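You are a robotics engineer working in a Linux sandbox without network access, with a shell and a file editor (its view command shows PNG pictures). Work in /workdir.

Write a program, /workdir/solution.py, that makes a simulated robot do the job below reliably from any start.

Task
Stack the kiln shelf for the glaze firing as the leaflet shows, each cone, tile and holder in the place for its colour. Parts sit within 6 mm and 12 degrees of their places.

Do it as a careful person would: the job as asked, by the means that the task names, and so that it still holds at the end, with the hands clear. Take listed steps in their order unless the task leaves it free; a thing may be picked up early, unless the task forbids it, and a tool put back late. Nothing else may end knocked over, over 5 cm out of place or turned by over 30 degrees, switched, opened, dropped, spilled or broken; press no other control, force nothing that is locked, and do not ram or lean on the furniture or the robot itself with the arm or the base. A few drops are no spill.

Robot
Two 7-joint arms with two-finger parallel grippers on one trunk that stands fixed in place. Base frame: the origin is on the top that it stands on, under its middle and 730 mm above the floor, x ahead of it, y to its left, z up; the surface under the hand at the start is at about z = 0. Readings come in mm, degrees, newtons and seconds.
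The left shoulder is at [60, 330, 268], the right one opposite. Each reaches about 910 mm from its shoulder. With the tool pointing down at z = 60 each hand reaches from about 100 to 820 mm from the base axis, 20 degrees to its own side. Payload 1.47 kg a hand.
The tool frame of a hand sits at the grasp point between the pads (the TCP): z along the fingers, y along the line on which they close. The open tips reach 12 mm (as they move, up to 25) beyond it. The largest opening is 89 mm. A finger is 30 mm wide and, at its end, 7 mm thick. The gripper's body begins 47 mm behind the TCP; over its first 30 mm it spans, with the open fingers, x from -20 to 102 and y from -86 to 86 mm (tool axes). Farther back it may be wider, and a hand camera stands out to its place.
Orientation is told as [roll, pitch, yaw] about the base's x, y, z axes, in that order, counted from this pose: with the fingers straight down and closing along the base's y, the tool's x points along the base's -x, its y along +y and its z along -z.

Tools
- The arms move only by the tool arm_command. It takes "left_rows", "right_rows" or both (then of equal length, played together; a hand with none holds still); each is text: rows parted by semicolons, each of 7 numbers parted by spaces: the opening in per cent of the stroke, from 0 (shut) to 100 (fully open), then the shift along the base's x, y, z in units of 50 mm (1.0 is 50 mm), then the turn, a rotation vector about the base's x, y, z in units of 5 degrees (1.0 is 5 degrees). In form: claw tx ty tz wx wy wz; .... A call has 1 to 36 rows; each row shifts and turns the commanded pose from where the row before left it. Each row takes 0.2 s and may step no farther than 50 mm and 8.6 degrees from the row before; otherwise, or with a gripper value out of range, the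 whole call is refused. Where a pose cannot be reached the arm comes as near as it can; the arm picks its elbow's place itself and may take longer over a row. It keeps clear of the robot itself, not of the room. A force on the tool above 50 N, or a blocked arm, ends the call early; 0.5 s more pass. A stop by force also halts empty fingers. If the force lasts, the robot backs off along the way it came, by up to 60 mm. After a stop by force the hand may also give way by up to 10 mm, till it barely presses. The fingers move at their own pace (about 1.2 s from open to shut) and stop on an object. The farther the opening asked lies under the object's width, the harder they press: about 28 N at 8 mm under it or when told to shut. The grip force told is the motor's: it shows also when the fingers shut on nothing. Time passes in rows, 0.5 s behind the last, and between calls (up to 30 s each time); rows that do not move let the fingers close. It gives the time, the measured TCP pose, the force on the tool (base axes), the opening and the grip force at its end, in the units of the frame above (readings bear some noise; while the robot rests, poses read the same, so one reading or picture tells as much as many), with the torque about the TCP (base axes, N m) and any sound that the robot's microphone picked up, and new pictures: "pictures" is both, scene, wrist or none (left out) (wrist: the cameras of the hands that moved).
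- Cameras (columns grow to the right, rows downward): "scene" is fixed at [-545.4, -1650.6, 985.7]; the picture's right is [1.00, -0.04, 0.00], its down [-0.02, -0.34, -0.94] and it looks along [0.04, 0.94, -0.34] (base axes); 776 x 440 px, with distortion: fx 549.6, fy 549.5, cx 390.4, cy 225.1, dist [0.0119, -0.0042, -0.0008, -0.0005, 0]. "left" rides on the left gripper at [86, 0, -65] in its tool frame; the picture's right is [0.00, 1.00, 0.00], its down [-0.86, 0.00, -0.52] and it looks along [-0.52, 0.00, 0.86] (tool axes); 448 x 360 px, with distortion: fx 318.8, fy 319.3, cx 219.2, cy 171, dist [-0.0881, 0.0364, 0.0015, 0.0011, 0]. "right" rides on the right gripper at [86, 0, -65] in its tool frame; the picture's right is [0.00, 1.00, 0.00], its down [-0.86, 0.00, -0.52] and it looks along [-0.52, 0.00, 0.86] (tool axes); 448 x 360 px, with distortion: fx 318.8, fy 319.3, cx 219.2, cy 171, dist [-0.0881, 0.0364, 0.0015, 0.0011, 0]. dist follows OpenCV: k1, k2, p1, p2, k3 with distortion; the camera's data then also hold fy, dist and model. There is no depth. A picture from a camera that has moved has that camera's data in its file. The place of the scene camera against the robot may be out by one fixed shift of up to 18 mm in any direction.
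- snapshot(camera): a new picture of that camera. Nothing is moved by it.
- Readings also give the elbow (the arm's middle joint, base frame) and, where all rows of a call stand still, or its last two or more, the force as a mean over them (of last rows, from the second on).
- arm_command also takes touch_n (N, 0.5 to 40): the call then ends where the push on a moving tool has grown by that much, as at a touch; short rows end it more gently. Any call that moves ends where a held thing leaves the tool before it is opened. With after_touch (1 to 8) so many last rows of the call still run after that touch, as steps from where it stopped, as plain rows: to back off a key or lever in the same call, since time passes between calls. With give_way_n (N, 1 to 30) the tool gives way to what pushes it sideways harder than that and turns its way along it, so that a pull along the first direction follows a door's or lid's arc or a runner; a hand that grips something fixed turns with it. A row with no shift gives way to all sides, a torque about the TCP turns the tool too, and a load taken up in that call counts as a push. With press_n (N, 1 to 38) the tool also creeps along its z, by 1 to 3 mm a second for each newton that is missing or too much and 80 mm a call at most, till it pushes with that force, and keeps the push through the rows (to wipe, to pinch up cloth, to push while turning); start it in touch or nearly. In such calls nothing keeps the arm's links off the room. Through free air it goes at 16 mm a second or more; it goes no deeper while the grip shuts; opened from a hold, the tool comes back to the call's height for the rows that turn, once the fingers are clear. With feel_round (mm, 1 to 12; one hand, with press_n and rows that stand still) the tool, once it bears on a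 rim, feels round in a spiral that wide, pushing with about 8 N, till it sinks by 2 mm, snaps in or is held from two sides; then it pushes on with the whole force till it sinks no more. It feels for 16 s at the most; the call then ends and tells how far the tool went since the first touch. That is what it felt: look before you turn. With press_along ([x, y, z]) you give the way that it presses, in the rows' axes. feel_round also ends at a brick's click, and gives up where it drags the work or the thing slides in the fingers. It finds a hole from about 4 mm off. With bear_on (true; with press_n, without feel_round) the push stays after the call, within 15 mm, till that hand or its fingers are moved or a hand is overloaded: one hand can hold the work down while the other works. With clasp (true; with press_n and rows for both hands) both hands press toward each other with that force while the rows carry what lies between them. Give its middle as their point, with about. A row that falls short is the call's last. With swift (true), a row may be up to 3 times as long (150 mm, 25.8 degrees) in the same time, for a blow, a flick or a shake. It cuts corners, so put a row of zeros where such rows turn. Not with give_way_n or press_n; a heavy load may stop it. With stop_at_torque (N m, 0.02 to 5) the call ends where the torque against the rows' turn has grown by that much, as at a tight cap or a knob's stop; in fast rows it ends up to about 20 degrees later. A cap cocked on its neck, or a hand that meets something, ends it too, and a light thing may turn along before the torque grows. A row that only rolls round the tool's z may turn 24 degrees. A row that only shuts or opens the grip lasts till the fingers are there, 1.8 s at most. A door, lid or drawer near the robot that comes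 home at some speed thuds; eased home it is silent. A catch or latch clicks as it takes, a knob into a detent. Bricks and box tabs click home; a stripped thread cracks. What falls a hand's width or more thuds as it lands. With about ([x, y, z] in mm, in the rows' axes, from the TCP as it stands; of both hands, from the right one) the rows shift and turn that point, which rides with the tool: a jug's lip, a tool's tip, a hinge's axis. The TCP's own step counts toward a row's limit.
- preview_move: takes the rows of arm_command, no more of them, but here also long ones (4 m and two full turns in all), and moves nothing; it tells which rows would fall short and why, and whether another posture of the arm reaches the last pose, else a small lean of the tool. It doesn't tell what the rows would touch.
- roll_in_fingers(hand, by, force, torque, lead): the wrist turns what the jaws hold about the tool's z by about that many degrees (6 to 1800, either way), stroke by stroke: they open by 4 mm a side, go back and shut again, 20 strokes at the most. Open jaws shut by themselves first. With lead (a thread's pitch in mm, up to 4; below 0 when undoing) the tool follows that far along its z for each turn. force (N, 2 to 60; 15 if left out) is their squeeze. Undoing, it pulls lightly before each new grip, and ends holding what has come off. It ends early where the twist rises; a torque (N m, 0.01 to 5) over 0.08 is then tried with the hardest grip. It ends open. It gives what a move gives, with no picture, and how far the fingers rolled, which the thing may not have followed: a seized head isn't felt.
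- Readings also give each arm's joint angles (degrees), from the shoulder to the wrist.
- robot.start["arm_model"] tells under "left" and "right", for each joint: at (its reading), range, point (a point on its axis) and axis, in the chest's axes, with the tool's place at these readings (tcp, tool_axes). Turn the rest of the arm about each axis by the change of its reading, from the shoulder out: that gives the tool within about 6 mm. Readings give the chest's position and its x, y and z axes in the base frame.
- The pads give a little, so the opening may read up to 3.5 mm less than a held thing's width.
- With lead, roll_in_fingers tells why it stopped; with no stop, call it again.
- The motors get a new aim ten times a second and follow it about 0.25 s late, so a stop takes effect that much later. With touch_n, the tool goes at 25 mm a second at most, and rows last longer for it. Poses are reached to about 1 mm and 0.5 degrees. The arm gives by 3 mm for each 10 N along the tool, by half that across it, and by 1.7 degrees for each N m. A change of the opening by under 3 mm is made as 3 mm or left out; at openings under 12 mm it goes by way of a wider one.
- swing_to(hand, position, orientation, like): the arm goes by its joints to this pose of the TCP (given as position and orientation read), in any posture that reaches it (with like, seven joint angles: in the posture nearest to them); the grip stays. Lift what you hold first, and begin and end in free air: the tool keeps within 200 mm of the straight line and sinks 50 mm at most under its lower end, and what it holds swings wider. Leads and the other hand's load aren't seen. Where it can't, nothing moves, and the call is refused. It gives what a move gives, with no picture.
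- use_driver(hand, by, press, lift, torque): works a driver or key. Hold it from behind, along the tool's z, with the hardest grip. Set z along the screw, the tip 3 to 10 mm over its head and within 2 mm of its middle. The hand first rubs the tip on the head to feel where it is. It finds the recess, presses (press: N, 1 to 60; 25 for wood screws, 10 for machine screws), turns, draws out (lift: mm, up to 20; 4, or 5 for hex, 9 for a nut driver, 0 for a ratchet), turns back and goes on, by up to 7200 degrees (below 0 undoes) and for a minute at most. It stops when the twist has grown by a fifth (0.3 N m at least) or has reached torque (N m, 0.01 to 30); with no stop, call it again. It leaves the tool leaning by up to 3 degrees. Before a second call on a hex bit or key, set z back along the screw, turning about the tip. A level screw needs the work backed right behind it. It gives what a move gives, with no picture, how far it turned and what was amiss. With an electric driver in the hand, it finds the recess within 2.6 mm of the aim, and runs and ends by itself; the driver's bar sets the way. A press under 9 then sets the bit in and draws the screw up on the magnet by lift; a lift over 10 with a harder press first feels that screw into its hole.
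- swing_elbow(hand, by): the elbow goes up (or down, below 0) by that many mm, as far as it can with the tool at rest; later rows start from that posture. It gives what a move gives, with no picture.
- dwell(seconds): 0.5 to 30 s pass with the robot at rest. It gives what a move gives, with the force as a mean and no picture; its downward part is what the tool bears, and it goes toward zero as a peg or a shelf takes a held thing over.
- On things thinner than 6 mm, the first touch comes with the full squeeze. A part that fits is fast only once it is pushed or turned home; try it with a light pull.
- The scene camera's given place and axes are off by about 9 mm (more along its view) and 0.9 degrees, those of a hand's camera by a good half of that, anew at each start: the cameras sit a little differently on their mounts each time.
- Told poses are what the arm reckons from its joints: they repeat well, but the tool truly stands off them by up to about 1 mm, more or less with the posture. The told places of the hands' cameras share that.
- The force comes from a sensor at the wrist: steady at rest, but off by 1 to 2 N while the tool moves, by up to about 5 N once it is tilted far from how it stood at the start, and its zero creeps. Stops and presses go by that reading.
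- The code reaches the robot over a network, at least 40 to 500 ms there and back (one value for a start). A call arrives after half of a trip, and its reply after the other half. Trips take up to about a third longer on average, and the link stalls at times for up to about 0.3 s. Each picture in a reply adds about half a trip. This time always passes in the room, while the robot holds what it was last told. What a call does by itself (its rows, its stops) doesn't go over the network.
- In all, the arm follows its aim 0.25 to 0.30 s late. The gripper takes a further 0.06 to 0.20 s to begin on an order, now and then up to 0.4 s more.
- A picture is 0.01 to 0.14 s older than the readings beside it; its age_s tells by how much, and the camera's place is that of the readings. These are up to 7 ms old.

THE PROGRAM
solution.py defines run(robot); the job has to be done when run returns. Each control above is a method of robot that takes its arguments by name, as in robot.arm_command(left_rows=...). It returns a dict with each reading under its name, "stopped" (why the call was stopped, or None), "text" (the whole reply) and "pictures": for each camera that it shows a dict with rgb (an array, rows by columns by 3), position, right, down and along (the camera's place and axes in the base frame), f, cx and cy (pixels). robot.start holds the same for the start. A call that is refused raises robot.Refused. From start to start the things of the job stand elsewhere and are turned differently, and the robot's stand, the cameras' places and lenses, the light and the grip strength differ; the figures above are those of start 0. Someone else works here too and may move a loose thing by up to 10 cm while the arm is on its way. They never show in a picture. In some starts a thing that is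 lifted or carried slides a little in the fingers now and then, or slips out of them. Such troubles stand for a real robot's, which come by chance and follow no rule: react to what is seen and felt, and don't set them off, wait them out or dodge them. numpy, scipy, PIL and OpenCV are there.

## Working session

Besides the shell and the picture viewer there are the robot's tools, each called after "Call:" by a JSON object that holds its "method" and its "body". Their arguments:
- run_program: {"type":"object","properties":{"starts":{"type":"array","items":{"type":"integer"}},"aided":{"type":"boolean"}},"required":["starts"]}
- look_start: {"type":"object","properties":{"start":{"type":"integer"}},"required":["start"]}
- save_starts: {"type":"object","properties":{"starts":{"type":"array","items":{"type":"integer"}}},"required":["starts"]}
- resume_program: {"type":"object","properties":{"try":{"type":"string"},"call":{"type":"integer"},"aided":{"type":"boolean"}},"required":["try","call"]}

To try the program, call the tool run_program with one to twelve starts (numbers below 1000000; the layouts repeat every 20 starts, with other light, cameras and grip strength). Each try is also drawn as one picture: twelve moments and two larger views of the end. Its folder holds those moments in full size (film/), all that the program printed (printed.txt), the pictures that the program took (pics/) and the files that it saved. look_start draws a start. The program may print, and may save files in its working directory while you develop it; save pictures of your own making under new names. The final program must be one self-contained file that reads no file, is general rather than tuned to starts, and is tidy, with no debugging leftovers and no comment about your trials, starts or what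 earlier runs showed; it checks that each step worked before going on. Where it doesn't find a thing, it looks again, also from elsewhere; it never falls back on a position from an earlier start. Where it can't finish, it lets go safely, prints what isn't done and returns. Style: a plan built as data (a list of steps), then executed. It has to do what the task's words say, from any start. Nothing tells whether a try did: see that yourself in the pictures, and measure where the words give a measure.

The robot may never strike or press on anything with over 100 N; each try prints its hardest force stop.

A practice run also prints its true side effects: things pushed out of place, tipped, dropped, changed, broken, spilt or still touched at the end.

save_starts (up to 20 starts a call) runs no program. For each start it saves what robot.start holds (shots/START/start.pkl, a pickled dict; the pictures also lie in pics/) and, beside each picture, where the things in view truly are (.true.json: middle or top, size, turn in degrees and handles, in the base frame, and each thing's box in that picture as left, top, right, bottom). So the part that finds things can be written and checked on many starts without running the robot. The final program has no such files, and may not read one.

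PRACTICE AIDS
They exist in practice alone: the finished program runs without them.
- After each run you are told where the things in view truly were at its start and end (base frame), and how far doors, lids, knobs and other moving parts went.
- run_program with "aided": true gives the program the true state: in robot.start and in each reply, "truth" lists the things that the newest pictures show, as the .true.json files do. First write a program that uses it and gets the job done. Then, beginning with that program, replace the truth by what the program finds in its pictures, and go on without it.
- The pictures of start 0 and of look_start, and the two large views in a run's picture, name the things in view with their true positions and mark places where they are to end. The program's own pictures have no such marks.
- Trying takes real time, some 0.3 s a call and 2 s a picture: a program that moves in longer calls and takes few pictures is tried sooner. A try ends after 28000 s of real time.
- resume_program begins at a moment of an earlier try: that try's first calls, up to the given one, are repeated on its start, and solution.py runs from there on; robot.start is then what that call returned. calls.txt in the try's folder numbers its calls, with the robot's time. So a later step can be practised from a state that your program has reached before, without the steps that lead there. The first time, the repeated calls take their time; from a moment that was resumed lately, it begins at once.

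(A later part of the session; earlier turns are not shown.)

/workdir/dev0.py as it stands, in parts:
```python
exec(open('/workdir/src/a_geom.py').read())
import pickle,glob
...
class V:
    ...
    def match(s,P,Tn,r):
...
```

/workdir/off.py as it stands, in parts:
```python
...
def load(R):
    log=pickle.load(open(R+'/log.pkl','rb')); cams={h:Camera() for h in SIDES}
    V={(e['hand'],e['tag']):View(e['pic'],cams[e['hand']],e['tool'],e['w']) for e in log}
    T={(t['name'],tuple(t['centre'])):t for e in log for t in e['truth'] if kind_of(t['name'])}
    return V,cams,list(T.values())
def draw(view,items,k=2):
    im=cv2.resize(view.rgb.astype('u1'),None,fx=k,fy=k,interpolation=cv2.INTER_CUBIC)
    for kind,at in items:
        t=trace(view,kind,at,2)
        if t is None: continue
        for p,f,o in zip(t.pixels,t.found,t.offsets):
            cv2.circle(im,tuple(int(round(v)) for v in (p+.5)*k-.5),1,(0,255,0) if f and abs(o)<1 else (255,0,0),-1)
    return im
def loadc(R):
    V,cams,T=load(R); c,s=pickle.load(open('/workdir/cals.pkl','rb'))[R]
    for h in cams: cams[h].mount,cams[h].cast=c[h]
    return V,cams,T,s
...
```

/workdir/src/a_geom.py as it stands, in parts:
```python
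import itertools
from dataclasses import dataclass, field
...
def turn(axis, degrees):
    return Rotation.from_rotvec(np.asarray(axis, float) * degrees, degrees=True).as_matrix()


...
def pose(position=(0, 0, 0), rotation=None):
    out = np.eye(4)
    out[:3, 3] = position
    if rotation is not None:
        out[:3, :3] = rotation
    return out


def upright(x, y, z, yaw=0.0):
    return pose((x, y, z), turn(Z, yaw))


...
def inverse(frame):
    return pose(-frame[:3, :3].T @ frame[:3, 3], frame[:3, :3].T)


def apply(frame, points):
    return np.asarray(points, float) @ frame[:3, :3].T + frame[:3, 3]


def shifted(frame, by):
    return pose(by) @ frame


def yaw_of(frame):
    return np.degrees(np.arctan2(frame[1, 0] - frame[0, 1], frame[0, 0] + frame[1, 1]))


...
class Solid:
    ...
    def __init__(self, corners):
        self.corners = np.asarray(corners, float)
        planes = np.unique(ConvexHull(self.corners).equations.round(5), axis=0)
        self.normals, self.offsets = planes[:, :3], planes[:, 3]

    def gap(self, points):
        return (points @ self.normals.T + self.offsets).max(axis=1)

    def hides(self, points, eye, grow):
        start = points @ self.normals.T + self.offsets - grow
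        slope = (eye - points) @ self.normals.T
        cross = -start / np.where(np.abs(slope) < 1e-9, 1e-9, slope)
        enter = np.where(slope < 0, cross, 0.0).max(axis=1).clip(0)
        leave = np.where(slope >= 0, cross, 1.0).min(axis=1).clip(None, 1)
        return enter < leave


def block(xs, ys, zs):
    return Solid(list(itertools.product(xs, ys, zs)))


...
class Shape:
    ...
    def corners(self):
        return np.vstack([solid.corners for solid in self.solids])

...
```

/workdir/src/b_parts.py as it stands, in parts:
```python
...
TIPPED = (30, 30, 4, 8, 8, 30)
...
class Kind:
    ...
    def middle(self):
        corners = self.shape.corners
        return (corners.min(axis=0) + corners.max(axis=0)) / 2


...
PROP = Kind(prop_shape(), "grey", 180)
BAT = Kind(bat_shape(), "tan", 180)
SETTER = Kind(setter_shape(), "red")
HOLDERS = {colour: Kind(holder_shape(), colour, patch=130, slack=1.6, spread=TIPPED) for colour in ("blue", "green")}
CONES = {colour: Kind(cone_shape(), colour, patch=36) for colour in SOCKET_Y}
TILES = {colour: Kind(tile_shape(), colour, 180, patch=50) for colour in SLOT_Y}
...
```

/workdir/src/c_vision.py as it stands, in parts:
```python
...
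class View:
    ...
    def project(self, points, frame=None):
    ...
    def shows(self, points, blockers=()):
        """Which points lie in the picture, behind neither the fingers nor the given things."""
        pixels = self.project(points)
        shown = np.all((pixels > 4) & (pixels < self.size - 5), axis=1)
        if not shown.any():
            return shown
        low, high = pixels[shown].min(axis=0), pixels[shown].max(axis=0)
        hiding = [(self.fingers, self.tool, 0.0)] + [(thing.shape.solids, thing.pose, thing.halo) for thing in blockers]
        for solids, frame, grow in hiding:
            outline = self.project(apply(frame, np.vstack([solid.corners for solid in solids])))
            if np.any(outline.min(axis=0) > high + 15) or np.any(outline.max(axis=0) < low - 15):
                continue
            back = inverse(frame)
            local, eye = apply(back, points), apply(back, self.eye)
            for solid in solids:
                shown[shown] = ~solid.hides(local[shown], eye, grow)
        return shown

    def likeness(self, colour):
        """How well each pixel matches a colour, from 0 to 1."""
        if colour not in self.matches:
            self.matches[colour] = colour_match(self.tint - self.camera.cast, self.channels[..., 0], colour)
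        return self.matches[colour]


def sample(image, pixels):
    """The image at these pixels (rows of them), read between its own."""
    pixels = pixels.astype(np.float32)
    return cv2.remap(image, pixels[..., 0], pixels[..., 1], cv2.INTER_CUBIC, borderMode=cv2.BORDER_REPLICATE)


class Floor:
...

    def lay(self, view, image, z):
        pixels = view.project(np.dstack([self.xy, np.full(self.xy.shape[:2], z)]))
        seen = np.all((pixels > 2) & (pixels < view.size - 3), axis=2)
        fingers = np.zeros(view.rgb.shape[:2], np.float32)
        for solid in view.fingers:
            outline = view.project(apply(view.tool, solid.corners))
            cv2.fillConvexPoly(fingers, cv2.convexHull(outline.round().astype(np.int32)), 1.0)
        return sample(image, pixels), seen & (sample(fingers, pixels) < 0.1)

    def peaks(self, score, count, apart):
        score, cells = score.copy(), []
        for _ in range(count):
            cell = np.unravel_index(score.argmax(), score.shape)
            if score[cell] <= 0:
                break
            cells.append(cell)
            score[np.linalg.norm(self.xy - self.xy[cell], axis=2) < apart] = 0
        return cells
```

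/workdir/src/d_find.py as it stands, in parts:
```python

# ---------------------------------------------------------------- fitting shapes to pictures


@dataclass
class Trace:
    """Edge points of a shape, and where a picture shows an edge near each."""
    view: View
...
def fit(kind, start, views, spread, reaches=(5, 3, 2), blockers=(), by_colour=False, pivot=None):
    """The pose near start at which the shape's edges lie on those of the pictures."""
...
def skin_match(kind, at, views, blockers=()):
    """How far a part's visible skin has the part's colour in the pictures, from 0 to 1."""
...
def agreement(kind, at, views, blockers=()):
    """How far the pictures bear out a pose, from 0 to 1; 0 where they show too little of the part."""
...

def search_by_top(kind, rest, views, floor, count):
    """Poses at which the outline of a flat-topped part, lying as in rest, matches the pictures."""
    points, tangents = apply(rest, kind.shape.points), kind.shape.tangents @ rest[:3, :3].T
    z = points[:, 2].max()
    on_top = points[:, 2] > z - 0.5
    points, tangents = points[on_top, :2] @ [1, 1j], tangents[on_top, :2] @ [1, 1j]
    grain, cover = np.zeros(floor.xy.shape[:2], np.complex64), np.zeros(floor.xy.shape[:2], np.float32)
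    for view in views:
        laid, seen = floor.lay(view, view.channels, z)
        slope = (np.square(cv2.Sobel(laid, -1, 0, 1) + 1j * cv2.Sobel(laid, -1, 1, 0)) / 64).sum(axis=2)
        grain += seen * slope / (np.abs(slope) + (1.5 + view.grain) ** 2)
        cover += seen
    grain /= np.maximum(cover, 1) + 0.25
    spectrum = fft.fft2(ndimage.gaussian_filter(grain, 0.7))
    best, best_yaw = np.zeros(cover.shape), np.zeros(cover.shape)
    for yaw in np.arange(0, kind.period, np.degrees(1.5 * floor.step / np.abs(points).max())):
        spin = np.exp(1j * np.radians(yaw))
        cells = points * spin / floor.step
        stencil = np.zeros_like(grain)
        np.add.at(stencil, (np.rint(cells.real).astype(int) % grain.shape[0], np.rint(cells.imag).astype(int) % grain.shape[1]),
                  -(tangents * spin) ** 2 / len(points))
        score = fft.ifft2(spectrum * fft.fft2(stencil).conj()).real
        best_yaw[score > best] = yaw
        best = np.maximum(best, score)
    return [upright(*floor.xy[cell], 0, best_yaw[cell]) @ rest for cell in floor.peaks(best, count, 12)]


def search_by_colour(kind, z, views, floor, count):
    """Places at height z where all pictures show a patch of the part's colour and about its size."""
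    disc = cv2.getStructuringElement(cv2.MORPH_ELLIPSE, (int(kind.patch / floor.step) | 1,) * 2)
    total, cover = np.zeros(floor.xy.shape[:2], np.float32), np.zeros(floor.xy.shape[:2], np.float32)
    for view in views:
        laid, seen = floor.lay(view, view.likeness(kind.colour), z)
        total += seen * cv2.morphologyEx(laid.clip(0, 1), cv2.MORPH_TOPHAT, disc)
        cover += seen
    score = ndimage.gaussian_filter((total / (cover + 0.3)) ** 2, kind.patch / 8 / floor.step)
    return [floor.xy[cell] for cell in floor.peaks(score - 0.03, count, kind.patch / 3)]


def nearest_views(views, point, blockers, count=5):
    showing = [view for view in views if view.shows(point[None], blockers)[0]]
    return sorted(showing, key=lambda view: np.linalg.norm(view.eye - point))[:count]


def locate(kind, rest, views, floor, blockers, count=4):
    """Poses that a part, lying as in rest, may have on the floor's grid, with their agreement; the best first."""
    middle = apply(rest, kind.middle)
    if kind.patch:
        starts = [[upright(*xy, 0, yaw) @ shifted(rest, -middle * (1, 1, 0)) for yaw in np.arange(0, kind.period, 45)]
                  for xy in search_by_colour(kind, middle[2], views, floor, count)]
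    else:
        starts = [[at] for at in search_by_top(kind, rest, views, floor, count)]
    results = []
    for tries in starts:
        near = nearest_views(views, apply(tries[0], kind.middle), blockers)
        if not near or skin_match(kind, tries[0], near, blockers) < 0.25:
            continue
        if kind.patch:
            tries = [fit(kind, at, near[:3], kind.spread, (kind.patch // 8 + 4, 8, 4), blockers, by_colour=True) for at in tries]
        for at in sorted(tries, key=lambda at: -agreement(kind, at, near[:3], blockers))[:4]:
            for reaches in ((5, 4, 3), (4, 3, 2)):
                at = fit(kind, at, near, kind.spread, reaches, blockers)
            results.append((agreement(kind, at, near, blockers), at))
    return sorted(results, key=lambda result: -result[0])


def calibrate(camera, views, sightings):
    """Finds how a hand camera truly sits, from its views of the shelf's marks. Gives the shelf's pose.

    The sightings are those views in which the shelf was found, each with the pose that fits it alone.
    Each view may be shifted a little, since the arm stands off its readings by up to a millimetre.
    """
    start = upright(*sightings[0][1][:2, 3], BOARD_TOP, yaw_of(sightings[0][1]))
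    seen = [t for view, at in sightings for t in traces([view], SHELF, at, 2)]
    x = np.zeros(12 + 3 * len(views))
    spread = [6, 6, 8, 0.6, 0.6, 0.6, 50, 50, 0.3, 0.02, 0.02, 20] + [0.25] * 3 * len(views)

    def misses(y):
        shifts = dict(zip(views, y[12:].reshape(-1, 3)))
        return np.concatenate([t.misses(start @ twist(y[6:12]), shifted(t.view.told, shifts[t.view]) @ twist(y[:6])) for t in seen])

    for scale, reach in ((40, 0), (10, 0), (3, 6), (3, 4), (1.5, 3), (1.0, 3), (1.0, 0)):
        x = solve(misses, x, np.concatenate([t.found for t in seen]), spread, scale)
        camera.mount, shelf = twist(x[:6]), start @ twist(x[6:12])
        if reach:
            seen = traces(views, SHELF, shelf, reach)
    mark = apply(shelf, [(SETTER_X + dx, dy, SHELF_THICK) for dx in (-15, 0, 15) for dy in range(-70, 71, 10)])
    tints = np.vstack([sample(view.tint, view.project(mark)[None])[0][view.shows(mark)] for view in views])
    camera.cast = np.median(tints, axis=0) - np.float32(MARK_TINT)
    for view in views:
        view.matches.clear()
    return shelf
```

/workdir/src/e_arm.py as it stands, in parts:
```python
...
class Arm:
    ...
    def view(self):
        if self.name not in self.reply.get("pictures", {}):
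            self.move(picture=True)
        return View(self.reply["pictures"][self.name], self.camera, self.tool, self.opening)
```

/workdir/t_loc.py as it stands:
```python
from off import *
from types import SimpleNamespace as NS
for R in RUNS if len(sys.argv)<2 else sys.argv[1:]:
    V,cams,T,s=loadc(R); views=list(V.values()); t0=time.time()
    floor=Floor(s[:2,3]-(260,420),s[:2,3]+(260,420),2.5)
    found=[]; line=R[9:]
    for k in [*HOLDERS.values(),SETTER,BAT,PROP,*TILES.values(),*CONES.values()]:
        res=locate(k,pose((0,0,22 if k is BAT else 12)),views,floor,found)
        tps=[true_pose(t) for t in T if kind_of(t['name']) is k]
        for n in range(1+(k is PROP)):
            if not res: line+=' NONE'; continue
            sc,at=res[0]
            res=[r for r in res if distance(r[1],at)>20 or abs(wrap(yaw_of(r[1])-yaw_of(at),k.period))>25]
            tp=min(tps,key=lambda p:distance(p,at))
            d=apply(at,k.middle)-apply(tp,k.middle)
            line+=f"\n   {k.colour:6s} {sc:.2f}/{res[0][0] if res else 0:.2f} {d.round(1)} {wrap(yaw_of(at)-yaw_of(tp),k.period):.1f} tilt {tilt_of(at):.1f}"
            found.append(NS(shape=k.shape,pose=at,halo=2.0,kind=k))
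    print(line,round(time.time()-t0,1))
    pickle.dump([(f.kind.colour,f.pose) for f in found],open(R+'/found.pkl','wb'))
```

```bash
cd /workdir && python - <<'EOF'
s=open('src/c_vision.py').read()
i=s.index('        if not shown.any():\n            return shown');j=s.index('    def likeness')
s=s[:i]+'''        hiding = [(self.fingers, self.tool, 0.0)] + [(thing.shape.solids, thing.pose, thing.halo) for thing in blockers]
        own_eye = self.eye
        for solids, frame, grow in hiding:
            local, eye = (points - frame[:3, 3]) @ frame[:3, :3], (own_eye - frame[:3, 3]) @ frame[:3, :3]
            for solid in solids:
                shown[shown] = ~solid.hides(local[shown], eye, grow)
        return shown

'''+s[j:]
open('src/c_vision.py','w').write(s)
s=open('src/a_geom.py').read()
s=s.replace('''        self.normals, self.offsets = planes[:, :3], planes[:, 3]
''','''        self.normals, self.offsets = planes[:, :3], planes[:, 3]
        self.middle = (self.corners.min(axis=0) + self.corners.max(axis=0)) / 2
        self.radius = np.linalg.norm(self.corners - self.middle, axis=1).max()
''').replace('''    def hides(self, points, eye, grow):
''','''    def hides(self, points, eye, grow):
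        rays, to_middle = points - eye, self.middle - eye
        beyond = to_middle @ to_middle - (self.radius + 2 * abs(grow)) ** 2
        if not np.any(np.square(rays @ to_middle) > beyond * np.einsum("ij,ij->i", rays, rays)):
            return np.zeros(len(points), bool)
''')
open('src/a_geom.py','w').write(s)
EOF
python t_loc.py > loc.txt; grep -c . loc.txt; awk '{ if ($0 ~ /^start/) print; else print }' loc.txt | python -c "
import sys,re
for l in sys.stdin:
    if l.startswith('start'): print(l.strip()); continue
    m=re.match(r'\s+(\w+)\s+([\d.]+)/([\d.]+) \[(.*)\] (\S+) tilt (\S+)',l)
    d=[abs(float(v)) for v in m[4].split()]
    if max(d)>2 or abs(float(m[5]))>2 or float(m[2])<0.62 or float(m[2])-float(m[3])<0.06 or float(m[6])>2: print(l.rstrip())
"; tail -1 loc.txt
```

```text
156
start100
start121
   blue   0.74/0.55 [ 0.6 -1.3 -0.7] -0.2 tilt 4.1
   tan    0.76/0.19 [ 2.4  0.1 -1.2] -0.1 tilt 0.2
   grey   0.82/0.59 [ 2.3  0.5 -1.3] -0.2 tilt 0.1
   grey   0.59/0.00 [ 1.  -0.  -1.8] 0.5 tilt 0.2
start14
   green  0.82/0.62 [ 1.6  0.1 -0.5] -1.3 tilt 16.4
start16
   green  0.86/0.57 [ 0.7  0.8 -1.3] 1.5 tilt 18.8
   grey   0.79/0.74 [-0.1  1.1 -0.3] 0.1 tilt 0.1
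start18
   green  0.85/0.67 [-0.2 -0.1  0.8] 0.2 tilt 19.9
   grey   0.52/0.09 [-0.5 -0.1 -1.1] -1.9 tilt 0.1
start2
   green  0.83/0.50 [-0.1  0.2  0.3] -0.1 tilt 18.1
start289
   green  0.79/0.56 [-0.5  1.5  0. ] -1.3 tilt 18.0
   white  0.70/0.64 [-0.4  0.7  0.3] 0.1 tilt 0.1 11.8
start3
   green  0.82/0.54 [ 1.  -0.7 -0. ] 0.4 tilt 20.3
   red    0.84/0.54 [-2.1  0.8 -1. ] 0.1 tilt 0.3
   grey   0.86/0.83 [-1.8  1.  -1. ] -0.0 tilt 0.1
   green  0.14/0.14 [253.6 313.   -0.1] -40.4 tilt 0.0
   white  0.68/0.64 [0.1 0.5 0.2] -1.3 tilt 0.1 10.6
start4
   blue   0.74/0.60 [ 1.1 -1.2  0.1] -0.1 tilt 3.7
start6
   green  0.64/0.54 [ 0.3  3.1 -0.3] -4.3 tilt 2.6
   green  0.47/0.44 [ 150.3 -138.8    0.1] 72.4 tilt 0.0
   white  0.73/0.67 [ 0.4  0.4 -0.1] -0.5 tilt 0.1 10.1
start8
   green  0.84/0.56 [0.4 0.5 1.2] 0.2 tilt 19.2
start9
   green  0.82/0.56 [-0.4 -0.3 -0.6] -1.1 tilt 17.9
   white  0.67/0.66 [-0.1  0.   0.6] -0.6 tilt 0.1 10.8
start15
   green  0.89/0.69 [ 0.6 -1.  -1.6] -0.6 tilt 20.3
   white  0.72/0.69 [0.4 1.  0.2] -91.4 tilt 0.0 10.4
   white  0.72/0.69 [0.4 1.  0.2] -91.4 tilt 0.0 10.4
```

```bash
cd /workdir && cat > t_show.py <<'EOF'
from off import *
K=[*HOLDERS.values(),SETTER,BAT,PROP,PROP,*TILES.values(),*CONES.values()]
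rows=[]
for R in sys.argv[2:]:
    V,cams,T,s=loadc(R);F=pickle.load(open(R+'/found.pkl','rb'))
    rows.append(np.hstack([draw(V[sys.argv[1],t],[(k,f[1]) for k,f in zip(K,F)],1) for t in ('cal0','side0','side1','side2')]))
Image.fromarray(np.vstack(rows)).save('pics/a.png')
EOF
python t_show.py right runs/009_start3 runs/009_start6
```

```text
(no output)
```

View /workdir/pics/a.png

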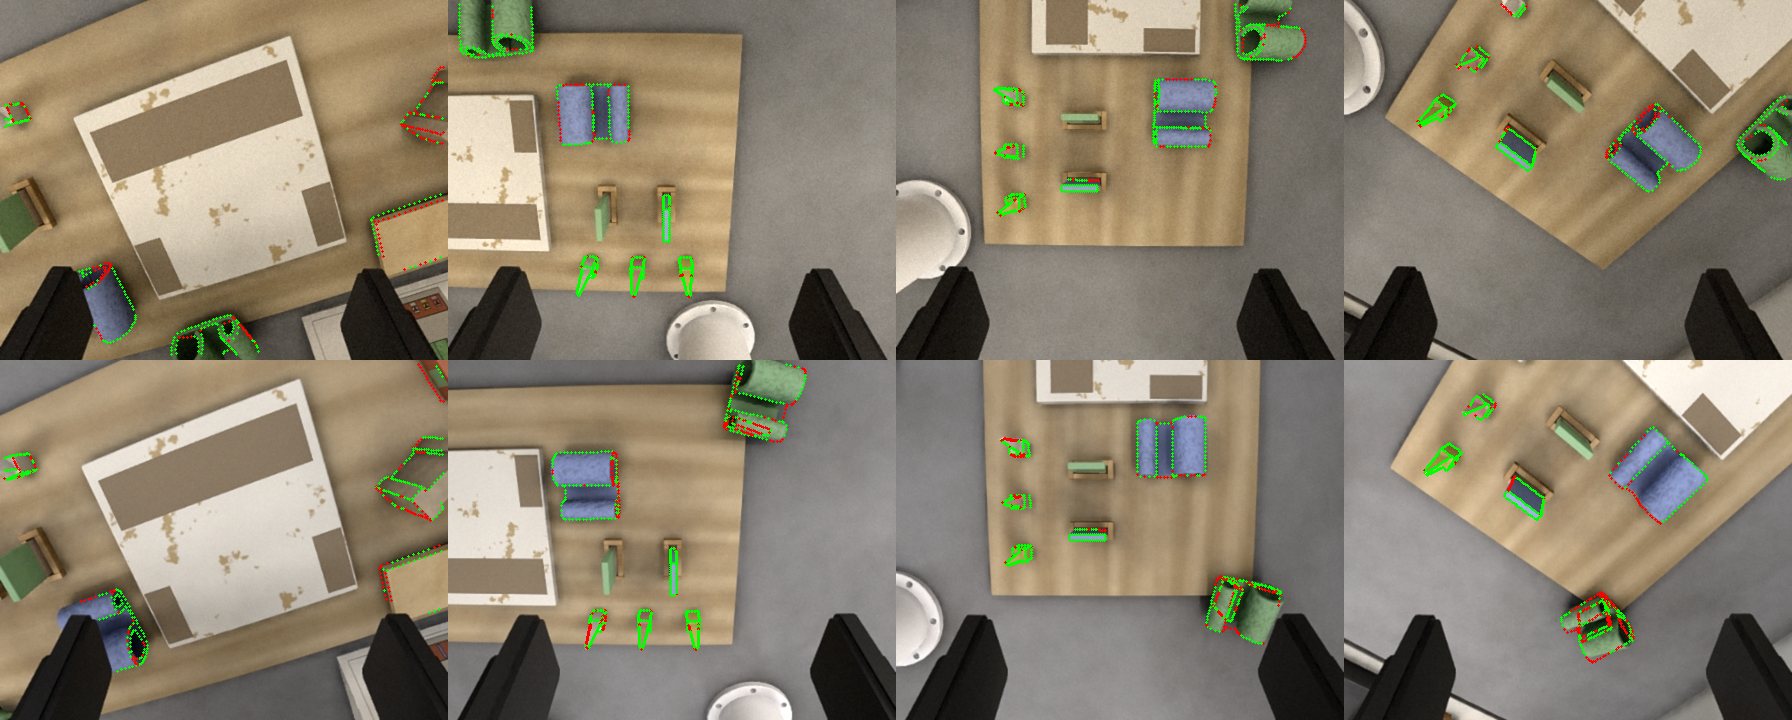

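```bash
cd /workdir && python - <<'EOF'
s=open('src/c_vision.py').read()
i=s.index('    def lay(');j=s.index('    def peaks')
s=s[:i]+'''    def lay(self, view, image, z, blockers):
        pixels = view.project(np.dstack([self.xy, np.full(self.xy.shape[:2], z)]))
        seen = np.all((pixels > 2) & (pixels < view.size - 3), axis=2)
        return sample(image, pixels), seen & (sample(view.covered(blockers), pixels) < 0.1)

'''+s[j:]
i=s.index('        hiding = [');j=s.index('    def likeness')
s=s[:i]+'''        own_eye = self.eye
        for solids, frame, grow in self.bodies(blockers):
            local, eye = (points - frame[:3, 3]) @ frame[:3, :3], (own_eye - frame[:3, 3]) @ frame[:3, :3]
            for solid in solids:
                shown[shown] = ~solid.hides(local[shown], eye, grow)
        return shown

    def bodies(self, blockers):
        return [(self.fingers, self.tool, 0.0)] + [(thing.shape.solids, thing.pose, thing.halo) for thing in blockers]

    def covered(self, blockers):
        """A mask of the pixels that the fingers and the given things take up."""
        mask = np.zeros(self.rgb.shape[:2], np.float32)
        for solids, frame, grow in self.bodies(blockers):
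            for solid in solids:
                corners = solid.corners + 1.5 * grow * np.sign(solid.corners - solid.middle)
                cv2.fillConvexPoly(mask, cv2.convexHull(self.project(apply(frame, corners)).round().astype(np.int32)), 1.0)
        return mask

'''+s[j:]
open('src/c_vision.py','w').write(s)
s=open('src/d_find.py').read()
s=s.replace("def search_by_top(kind, rest, views, floor, count):","def search_by_top(kind, rest, views, floor, count, blockers=()):").replace("floor.lay(view, view.channels, z)","floor.lay(view, view.channels, z, blockers)")
s=s.replace("def search_by_colour(kind, z, views, floor, count):","def search_by_colour(kind, z, views, floor, count, blockers=()):").replace("floor.lay(view, view.likeness(kind.colour), z)","floor.lay(view, view.likeness(kind.colour), z, blockers)")
s=s.replace("search_by_colour(kind, middle[2], views, floor, count)]","search_by_colour(kind, middle[2], views, floor, count, blockers)]").replace("search_by_top(kind, rest, views, floor, count)]","search_by_top(kind, rest, views, floor, count, blockers)]")
s=s.replace("(total / (cover + 0.3)) ** 2","(total / (cover + 1)) ** 2").replace("score - 0.03, count","score - 0.01, count")
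open('src/d_find.py','w').write(s)
EOF
cat > chk_loc.py <<'EOF'
import sys,re
for l in sys.stdin:
    if l.startswith('start'): print(l.strip()); continue
    m=re.match(r'\s+(\w+)\s+([\d.]+)/([\d.]+) \[(.*)\] (\S+) tilt (\S+)',l)
    d=[abs(float(v)) for v in m[4].split()]
    if max(d)>2.5 or abs(float(m[5]))>2 or float(m[2])<0.62 or float(m[2])-float(m[3])<0.03 or 15>float(m[6])>2: print(l.rstrip())
EOF
export OMP_NUM_THREADS=1 OPENBLAS_NUM_THREADS=1
python t_loc.py runs/009_start1* > l1.txt & python t_loc.py runs/009_start[2-9]* runs/008_start15 > l2.txt; wait; cat l1.txt l2.txt | python chk_loc.py; tail -1 l1.txt; grep -A2 start6 l2.txt; python - <<'EOF'
import pickle
for e in pickle.load(open('/workdir/runs/009_start6/log.pkl','rb'))[-2:-1]:
    print([t for t in e['truth'] if 'green phone' in t['name']])
EOF
```

```text
start100
start121
   blue   0.73/0.55 [ 0.5 -1.3 -0.8] -0.2 tilt 4.1
   grey   0.59/0.22 [ 1.  -0.  -1.8] 0.5 tilt 0.2
start14
start16
start18
   grey   0.52/0.22 [-0.5 -0.1 -1.1] -1.9 tilt 0.1
start2
start289
start3
start4
start6
   green  0.64/0.54 [ 0.3  3.1 -0.3] -4.3 tilt 2.6
start8
start9
   white  0.67/0.66 [-0.1  0.   0.6] -0.5 tilt 0.1 12.0
start15
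   white  0.72/0.69 [0.4 1.  0.2] -91.4 tilt 0.0 11.8
   white  0.78/0.67 [-0.6 -1.1  0.2] -0.8 tilt 0.0 12.8
start6
   blue   0.79/0.55 [0.2 0.4 0. ] -0.8 tilt 0.8
   green  0.64/0.54 [ 0.3  3.1 -0.3] -4.3 tilt 2.6
[{'name': 'unfired green phone holder', 'centre': [496.0, -308.0, 29.0], 'size': [74.0, 60.0, 41.0], 'yaw': 172.0, 'tilt': 18, 'foot_top_z': [-1.0, 60.0]}]
```

```bash
cd /workdir && python - <<'EOF'
s=open('src/d_find.py').read()
i=s.index('def locate');j=s.index('def calibrate')
s=s[:i]+'''def best_fits(kind, tries, views, blockers, keep=4):
    """The most promising of some rough poses, fitted, with their agreement; the best first."""
    if kind.patch:
        tries = [fit(kind, at, views[:3], kind.spread, (kind.patch // 8 + 4, 8, 4), blockers, by_colour=True) for at in tries]
    results = []
    for at in sorted(tries, key=lambda at: -agreement(kind, at, views[:3], blockers))[:keep]:
        for reaches in ((5, 4, 3), (4, 3, 2)):
            at = fit(kind, at, views, kind.spread, reaches, blockers)
        results.append((agreement(kind, at, views, blockers), at))
    return sorted(results, key=lambda result: -result[0])


def locate(kind, rest, views, floor, blockers, count=4):
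    """Poses that a part, lying as in rest, may have on the floor's grid, with their agreement; the best first."""
    middle = apply(rest, kind.middle)
    if kind.patch:
        starts = [[upright(*xy, 0, yaw) @ shifted(rest, -middle * (1, 1, 0)) for yaw in np.arange(0, kind.period, 45)]
                  for xy in search_by_colour(kind, middle[2], views, floor, count, blockers)]
    else:
        starts = [[at] for at in search_by_top(kind, rest, views, floor, count, blockers)]
    results = []
    for tries in starts:
        near = nearest_views(views, apply(tries[0], kind.middle), blockers)
        if not near or skin_match(kind, tries[0], near, blockers) < 0.25:
            continue
        fits = best_fits(kind, tries, near, blockers)
        if kind.spread is TIPPED and fits[0][0] > 0.4:
            tipped = [turned(at, turn(turn(Z, way) @ X, 16), kind.middle) for _, at in fits[:2] for way in range(0, 360, 90)]
            fits += best_fits(kind, tipped, near, blockers, 2)
        results += fits
        if max(score for score, _ in results) > SURE:
            break
    return sorted(results, key=lambda result: -result[0])


'''+s[j:]
s=s.replace("fitting shapes to pictures\n\n\n","fitting shapes to pictures\n\nLIKELY, SURE = 0.45, 0.68      # grades of agreement between a pose and the pictures\n\n\n")
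open('src/d_find.py','w').write(s)
s=open('src/a_geom.py').read()
s=s.replace('''def yaw_of''','''def turned(frame, rotation, about):
    """The frame turned, in the outer axes, about a point of its own."""
    return pose(apply(frame, about), rotation @ frame[:3, :3]) @ pose(-np.asarray(about, float))


def yaw_of''',1)
s=s.replace('''        planes = np.unique(ConvexHull(self.corners).equations.round(5), axis=0)
''','''        self.hull = ConvexHull(self.corners)
        planes = np.unique(self.hull.equations.round(5), axis=0)
''').replace('''    def gap(self, points):
        return (points @ self.normals.T + self.offsets).max(axis=1)
''','''    @functools.cached_property
    def wire(self):
        """Points along its edges."""
        hull, points = self.hull, []
        for face, others in enumerate(hull.neighbors):
            for corner, other in enumerate(others):
                if other > face and hull.equations[face, :3] @ hull.equations[other, :3] < 0.9999:
                    start, end = self.corners[np.delete(hull.simplices[face], corner)]
                    points.append(np.linspace(start, end, min(40, 2 + int(np.linalg.norm(end - start) / 4))))
        return np.vstack(points)

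    def gap(self, points):
        return (points @ self.normals.T + self.offsets).max(axis=1).min()
''').replace('import itertools','import functools\nimport itertools').replace('''def block(''','''def gap_between(solids, frame, other_solids, other_frame, enough):
    """About the least distance between two sets of solids, but no more than enough; below 0 where they overlap."""
    there, back = inverse(other_frame) @ frame, inverse(frame) @ other_frame
    for solid, other in itertools.product(solids, other_solids):
        if other.gap(apply(there, solid.middle[None])) - solid.radius < enough:
            enough = min(enough, other.gap(apply(there, solid.wire)), solid.gap(apply(back, other.wire)))
    return enough


def block(''',1)
open('src/a_geom.py','w').write(s)
EOF
export OMP_NUM_THREADS=1 OPENBLAS_NUM_THREADS=1
python t_loc.py runs/009_start6 | head -3;  python - <<'EOF'
import pickle
for R in ['009_start6','009_start4']:
  L=pickle.load(open(f'/workdir/runs/{R}/log.pkl','rb'))
  T={t['name']+str(t['centre']):t for e in L for t in e['truth']}
  for t in T.values(): print(t)
  break
EOF
```

```text
start6
   blue   0.79/0.55 [0.2 0.4 0. ] -0.8 tilt 0.8
   green  0.83/0.52 [ 0.4  0.9 -1.2] -0.5 tilt 19.0
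{'name': 'kiln prop', 'centre': [383.0, 301.0, 40.0], 'size': [24.0, 56.0, 55.0], 'yaw': 171.0, 'tilt': 0, 'foot_top_z': [12.0, 67.0]}
{'name': 'kiln prop', 'centre': [361.0, 191.0, 40.0], 'size': [24.0, 56.0, 55.0], 'yaw': 30.0, 'tilt': 0, 'foot_top_z': [12.0, 67.0]}
{'name': 'narrow kiln bat', 'centre': [463.0, 240.0, 27.0], 'size': [190.0, 58.0, 10.0], 'yaw': -90.0, 'tilt': 0, 'foot_top_z': [22.0, 32.0]}
{'name': 'test setter', 'centre': [226.0, 222.0, 21.0], 'size': [170.0, 45.0, 18.0], 'yaw': 21.0, 'tilt': 0, 'foot_top_z': [12.0, 30.0]}
{'name': 'pink witness cone', 'centre': [238.0, -180.0, 45.0], 'size': [15.0, 15.0, 66.0], 'yaw': -90.0, 'tilt': 0, 'foot_top_z': [12.0, 78.0]}
{'name': 'yellow witness cone', 'centre': [238.0, -240.0, 45.0], 'size': [15.0, 15.0, 66.0], 'yaw': -90.0, 'tilt': 0, 'foot_top_z': [12.0, 78.0]}
{'name': 'white witness cone', 'centre': [238.0, -120.0, 45.0], 'size': [15.0, 15.0, 66.0], 'yaw': -90.0, 'tilt': 0, 'foot_top_z': [12.0, 78.0]}
{'name': 'pale blue glaze tile', 'centre': [318.0, -215.0, 42.0], 'size': [6.0, 36.0, 60.0], 'yaw': -90.0, 'tilt': 0, 'foot_top_z': [12.0, 72.0]}
{'name': 'unfired blue phone holder', 'centre': [407.0, -122.0, 32.0], 'size': [73.0, 60.0, 41.0], 'yaw': -179.0, 'tilt': 0, 'foot_top_z': [12.0, 53.0]}
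{'name': 'pale green glaze tile', 'centre': [318.0, -145.0, 42.0], 'size': [6.0, 36.0, 60.0], 'yaw': -90.0, 'tilt': 0, 'foot_top_z': [12.0, 72.0]}
{'name': 'unfired green phone holder', 'centre': [496.0, -308.0, 29.0], 'size': [74.0, 60.0, 41.0], 'yaw': 172.0, 'tilt': 18, 'foot_top_z': [-1.0, 60.0]}
{'name': 'marked kiln shelf', 'centre': [353.0, 25.0, 18.0], 'size': [190.0, 190.0, 12.0], 'yaw': -90.0, 'tilt': 0, 'foot_top_z': [12.0, 24.0]}
{'name': 'stout former', 'centre': [428.0, -649.0, 21.0], 'size': [27.0, 27.0, 110.0], 'yaw': -90.0, 'tilt': 90, 'foot_top_z': [6.0, 37.0]}
{'name': 'kiln load ware board', 'centre': [353.0, 25.0, 11.0], 'size': [640.0, 320.0, 22.0], 'yaw': -90.0, 'tilt': 0, 'foot_top_z': [0.0, 22.0]}
{'name': 'black tray', 'centre': [238.0, -725.0, 15.0], 'size': [210.0, 210.0, 30.0], 'yaw': -90.0, 'tilt': 0, 'foot_top_z': [0.0, 30.0]}
{'name': 'glaze load leaflet', 'centre': [628.0, 295.0, 133.0], 'size': [420.0, 193.0, 265.0], 'yaw': -90.0, 'tilt': 0, 'foot_top_z': [0.0, 265.0]}
{'name': 'display ware board', 'centre': [538.0, 25.0, -199.0], 'size': [880.0, 350.0, 42.0], 'yaw': -90.0, 'tilt': 0, 'foot_top_z': [-220.0, -178.0]}
```

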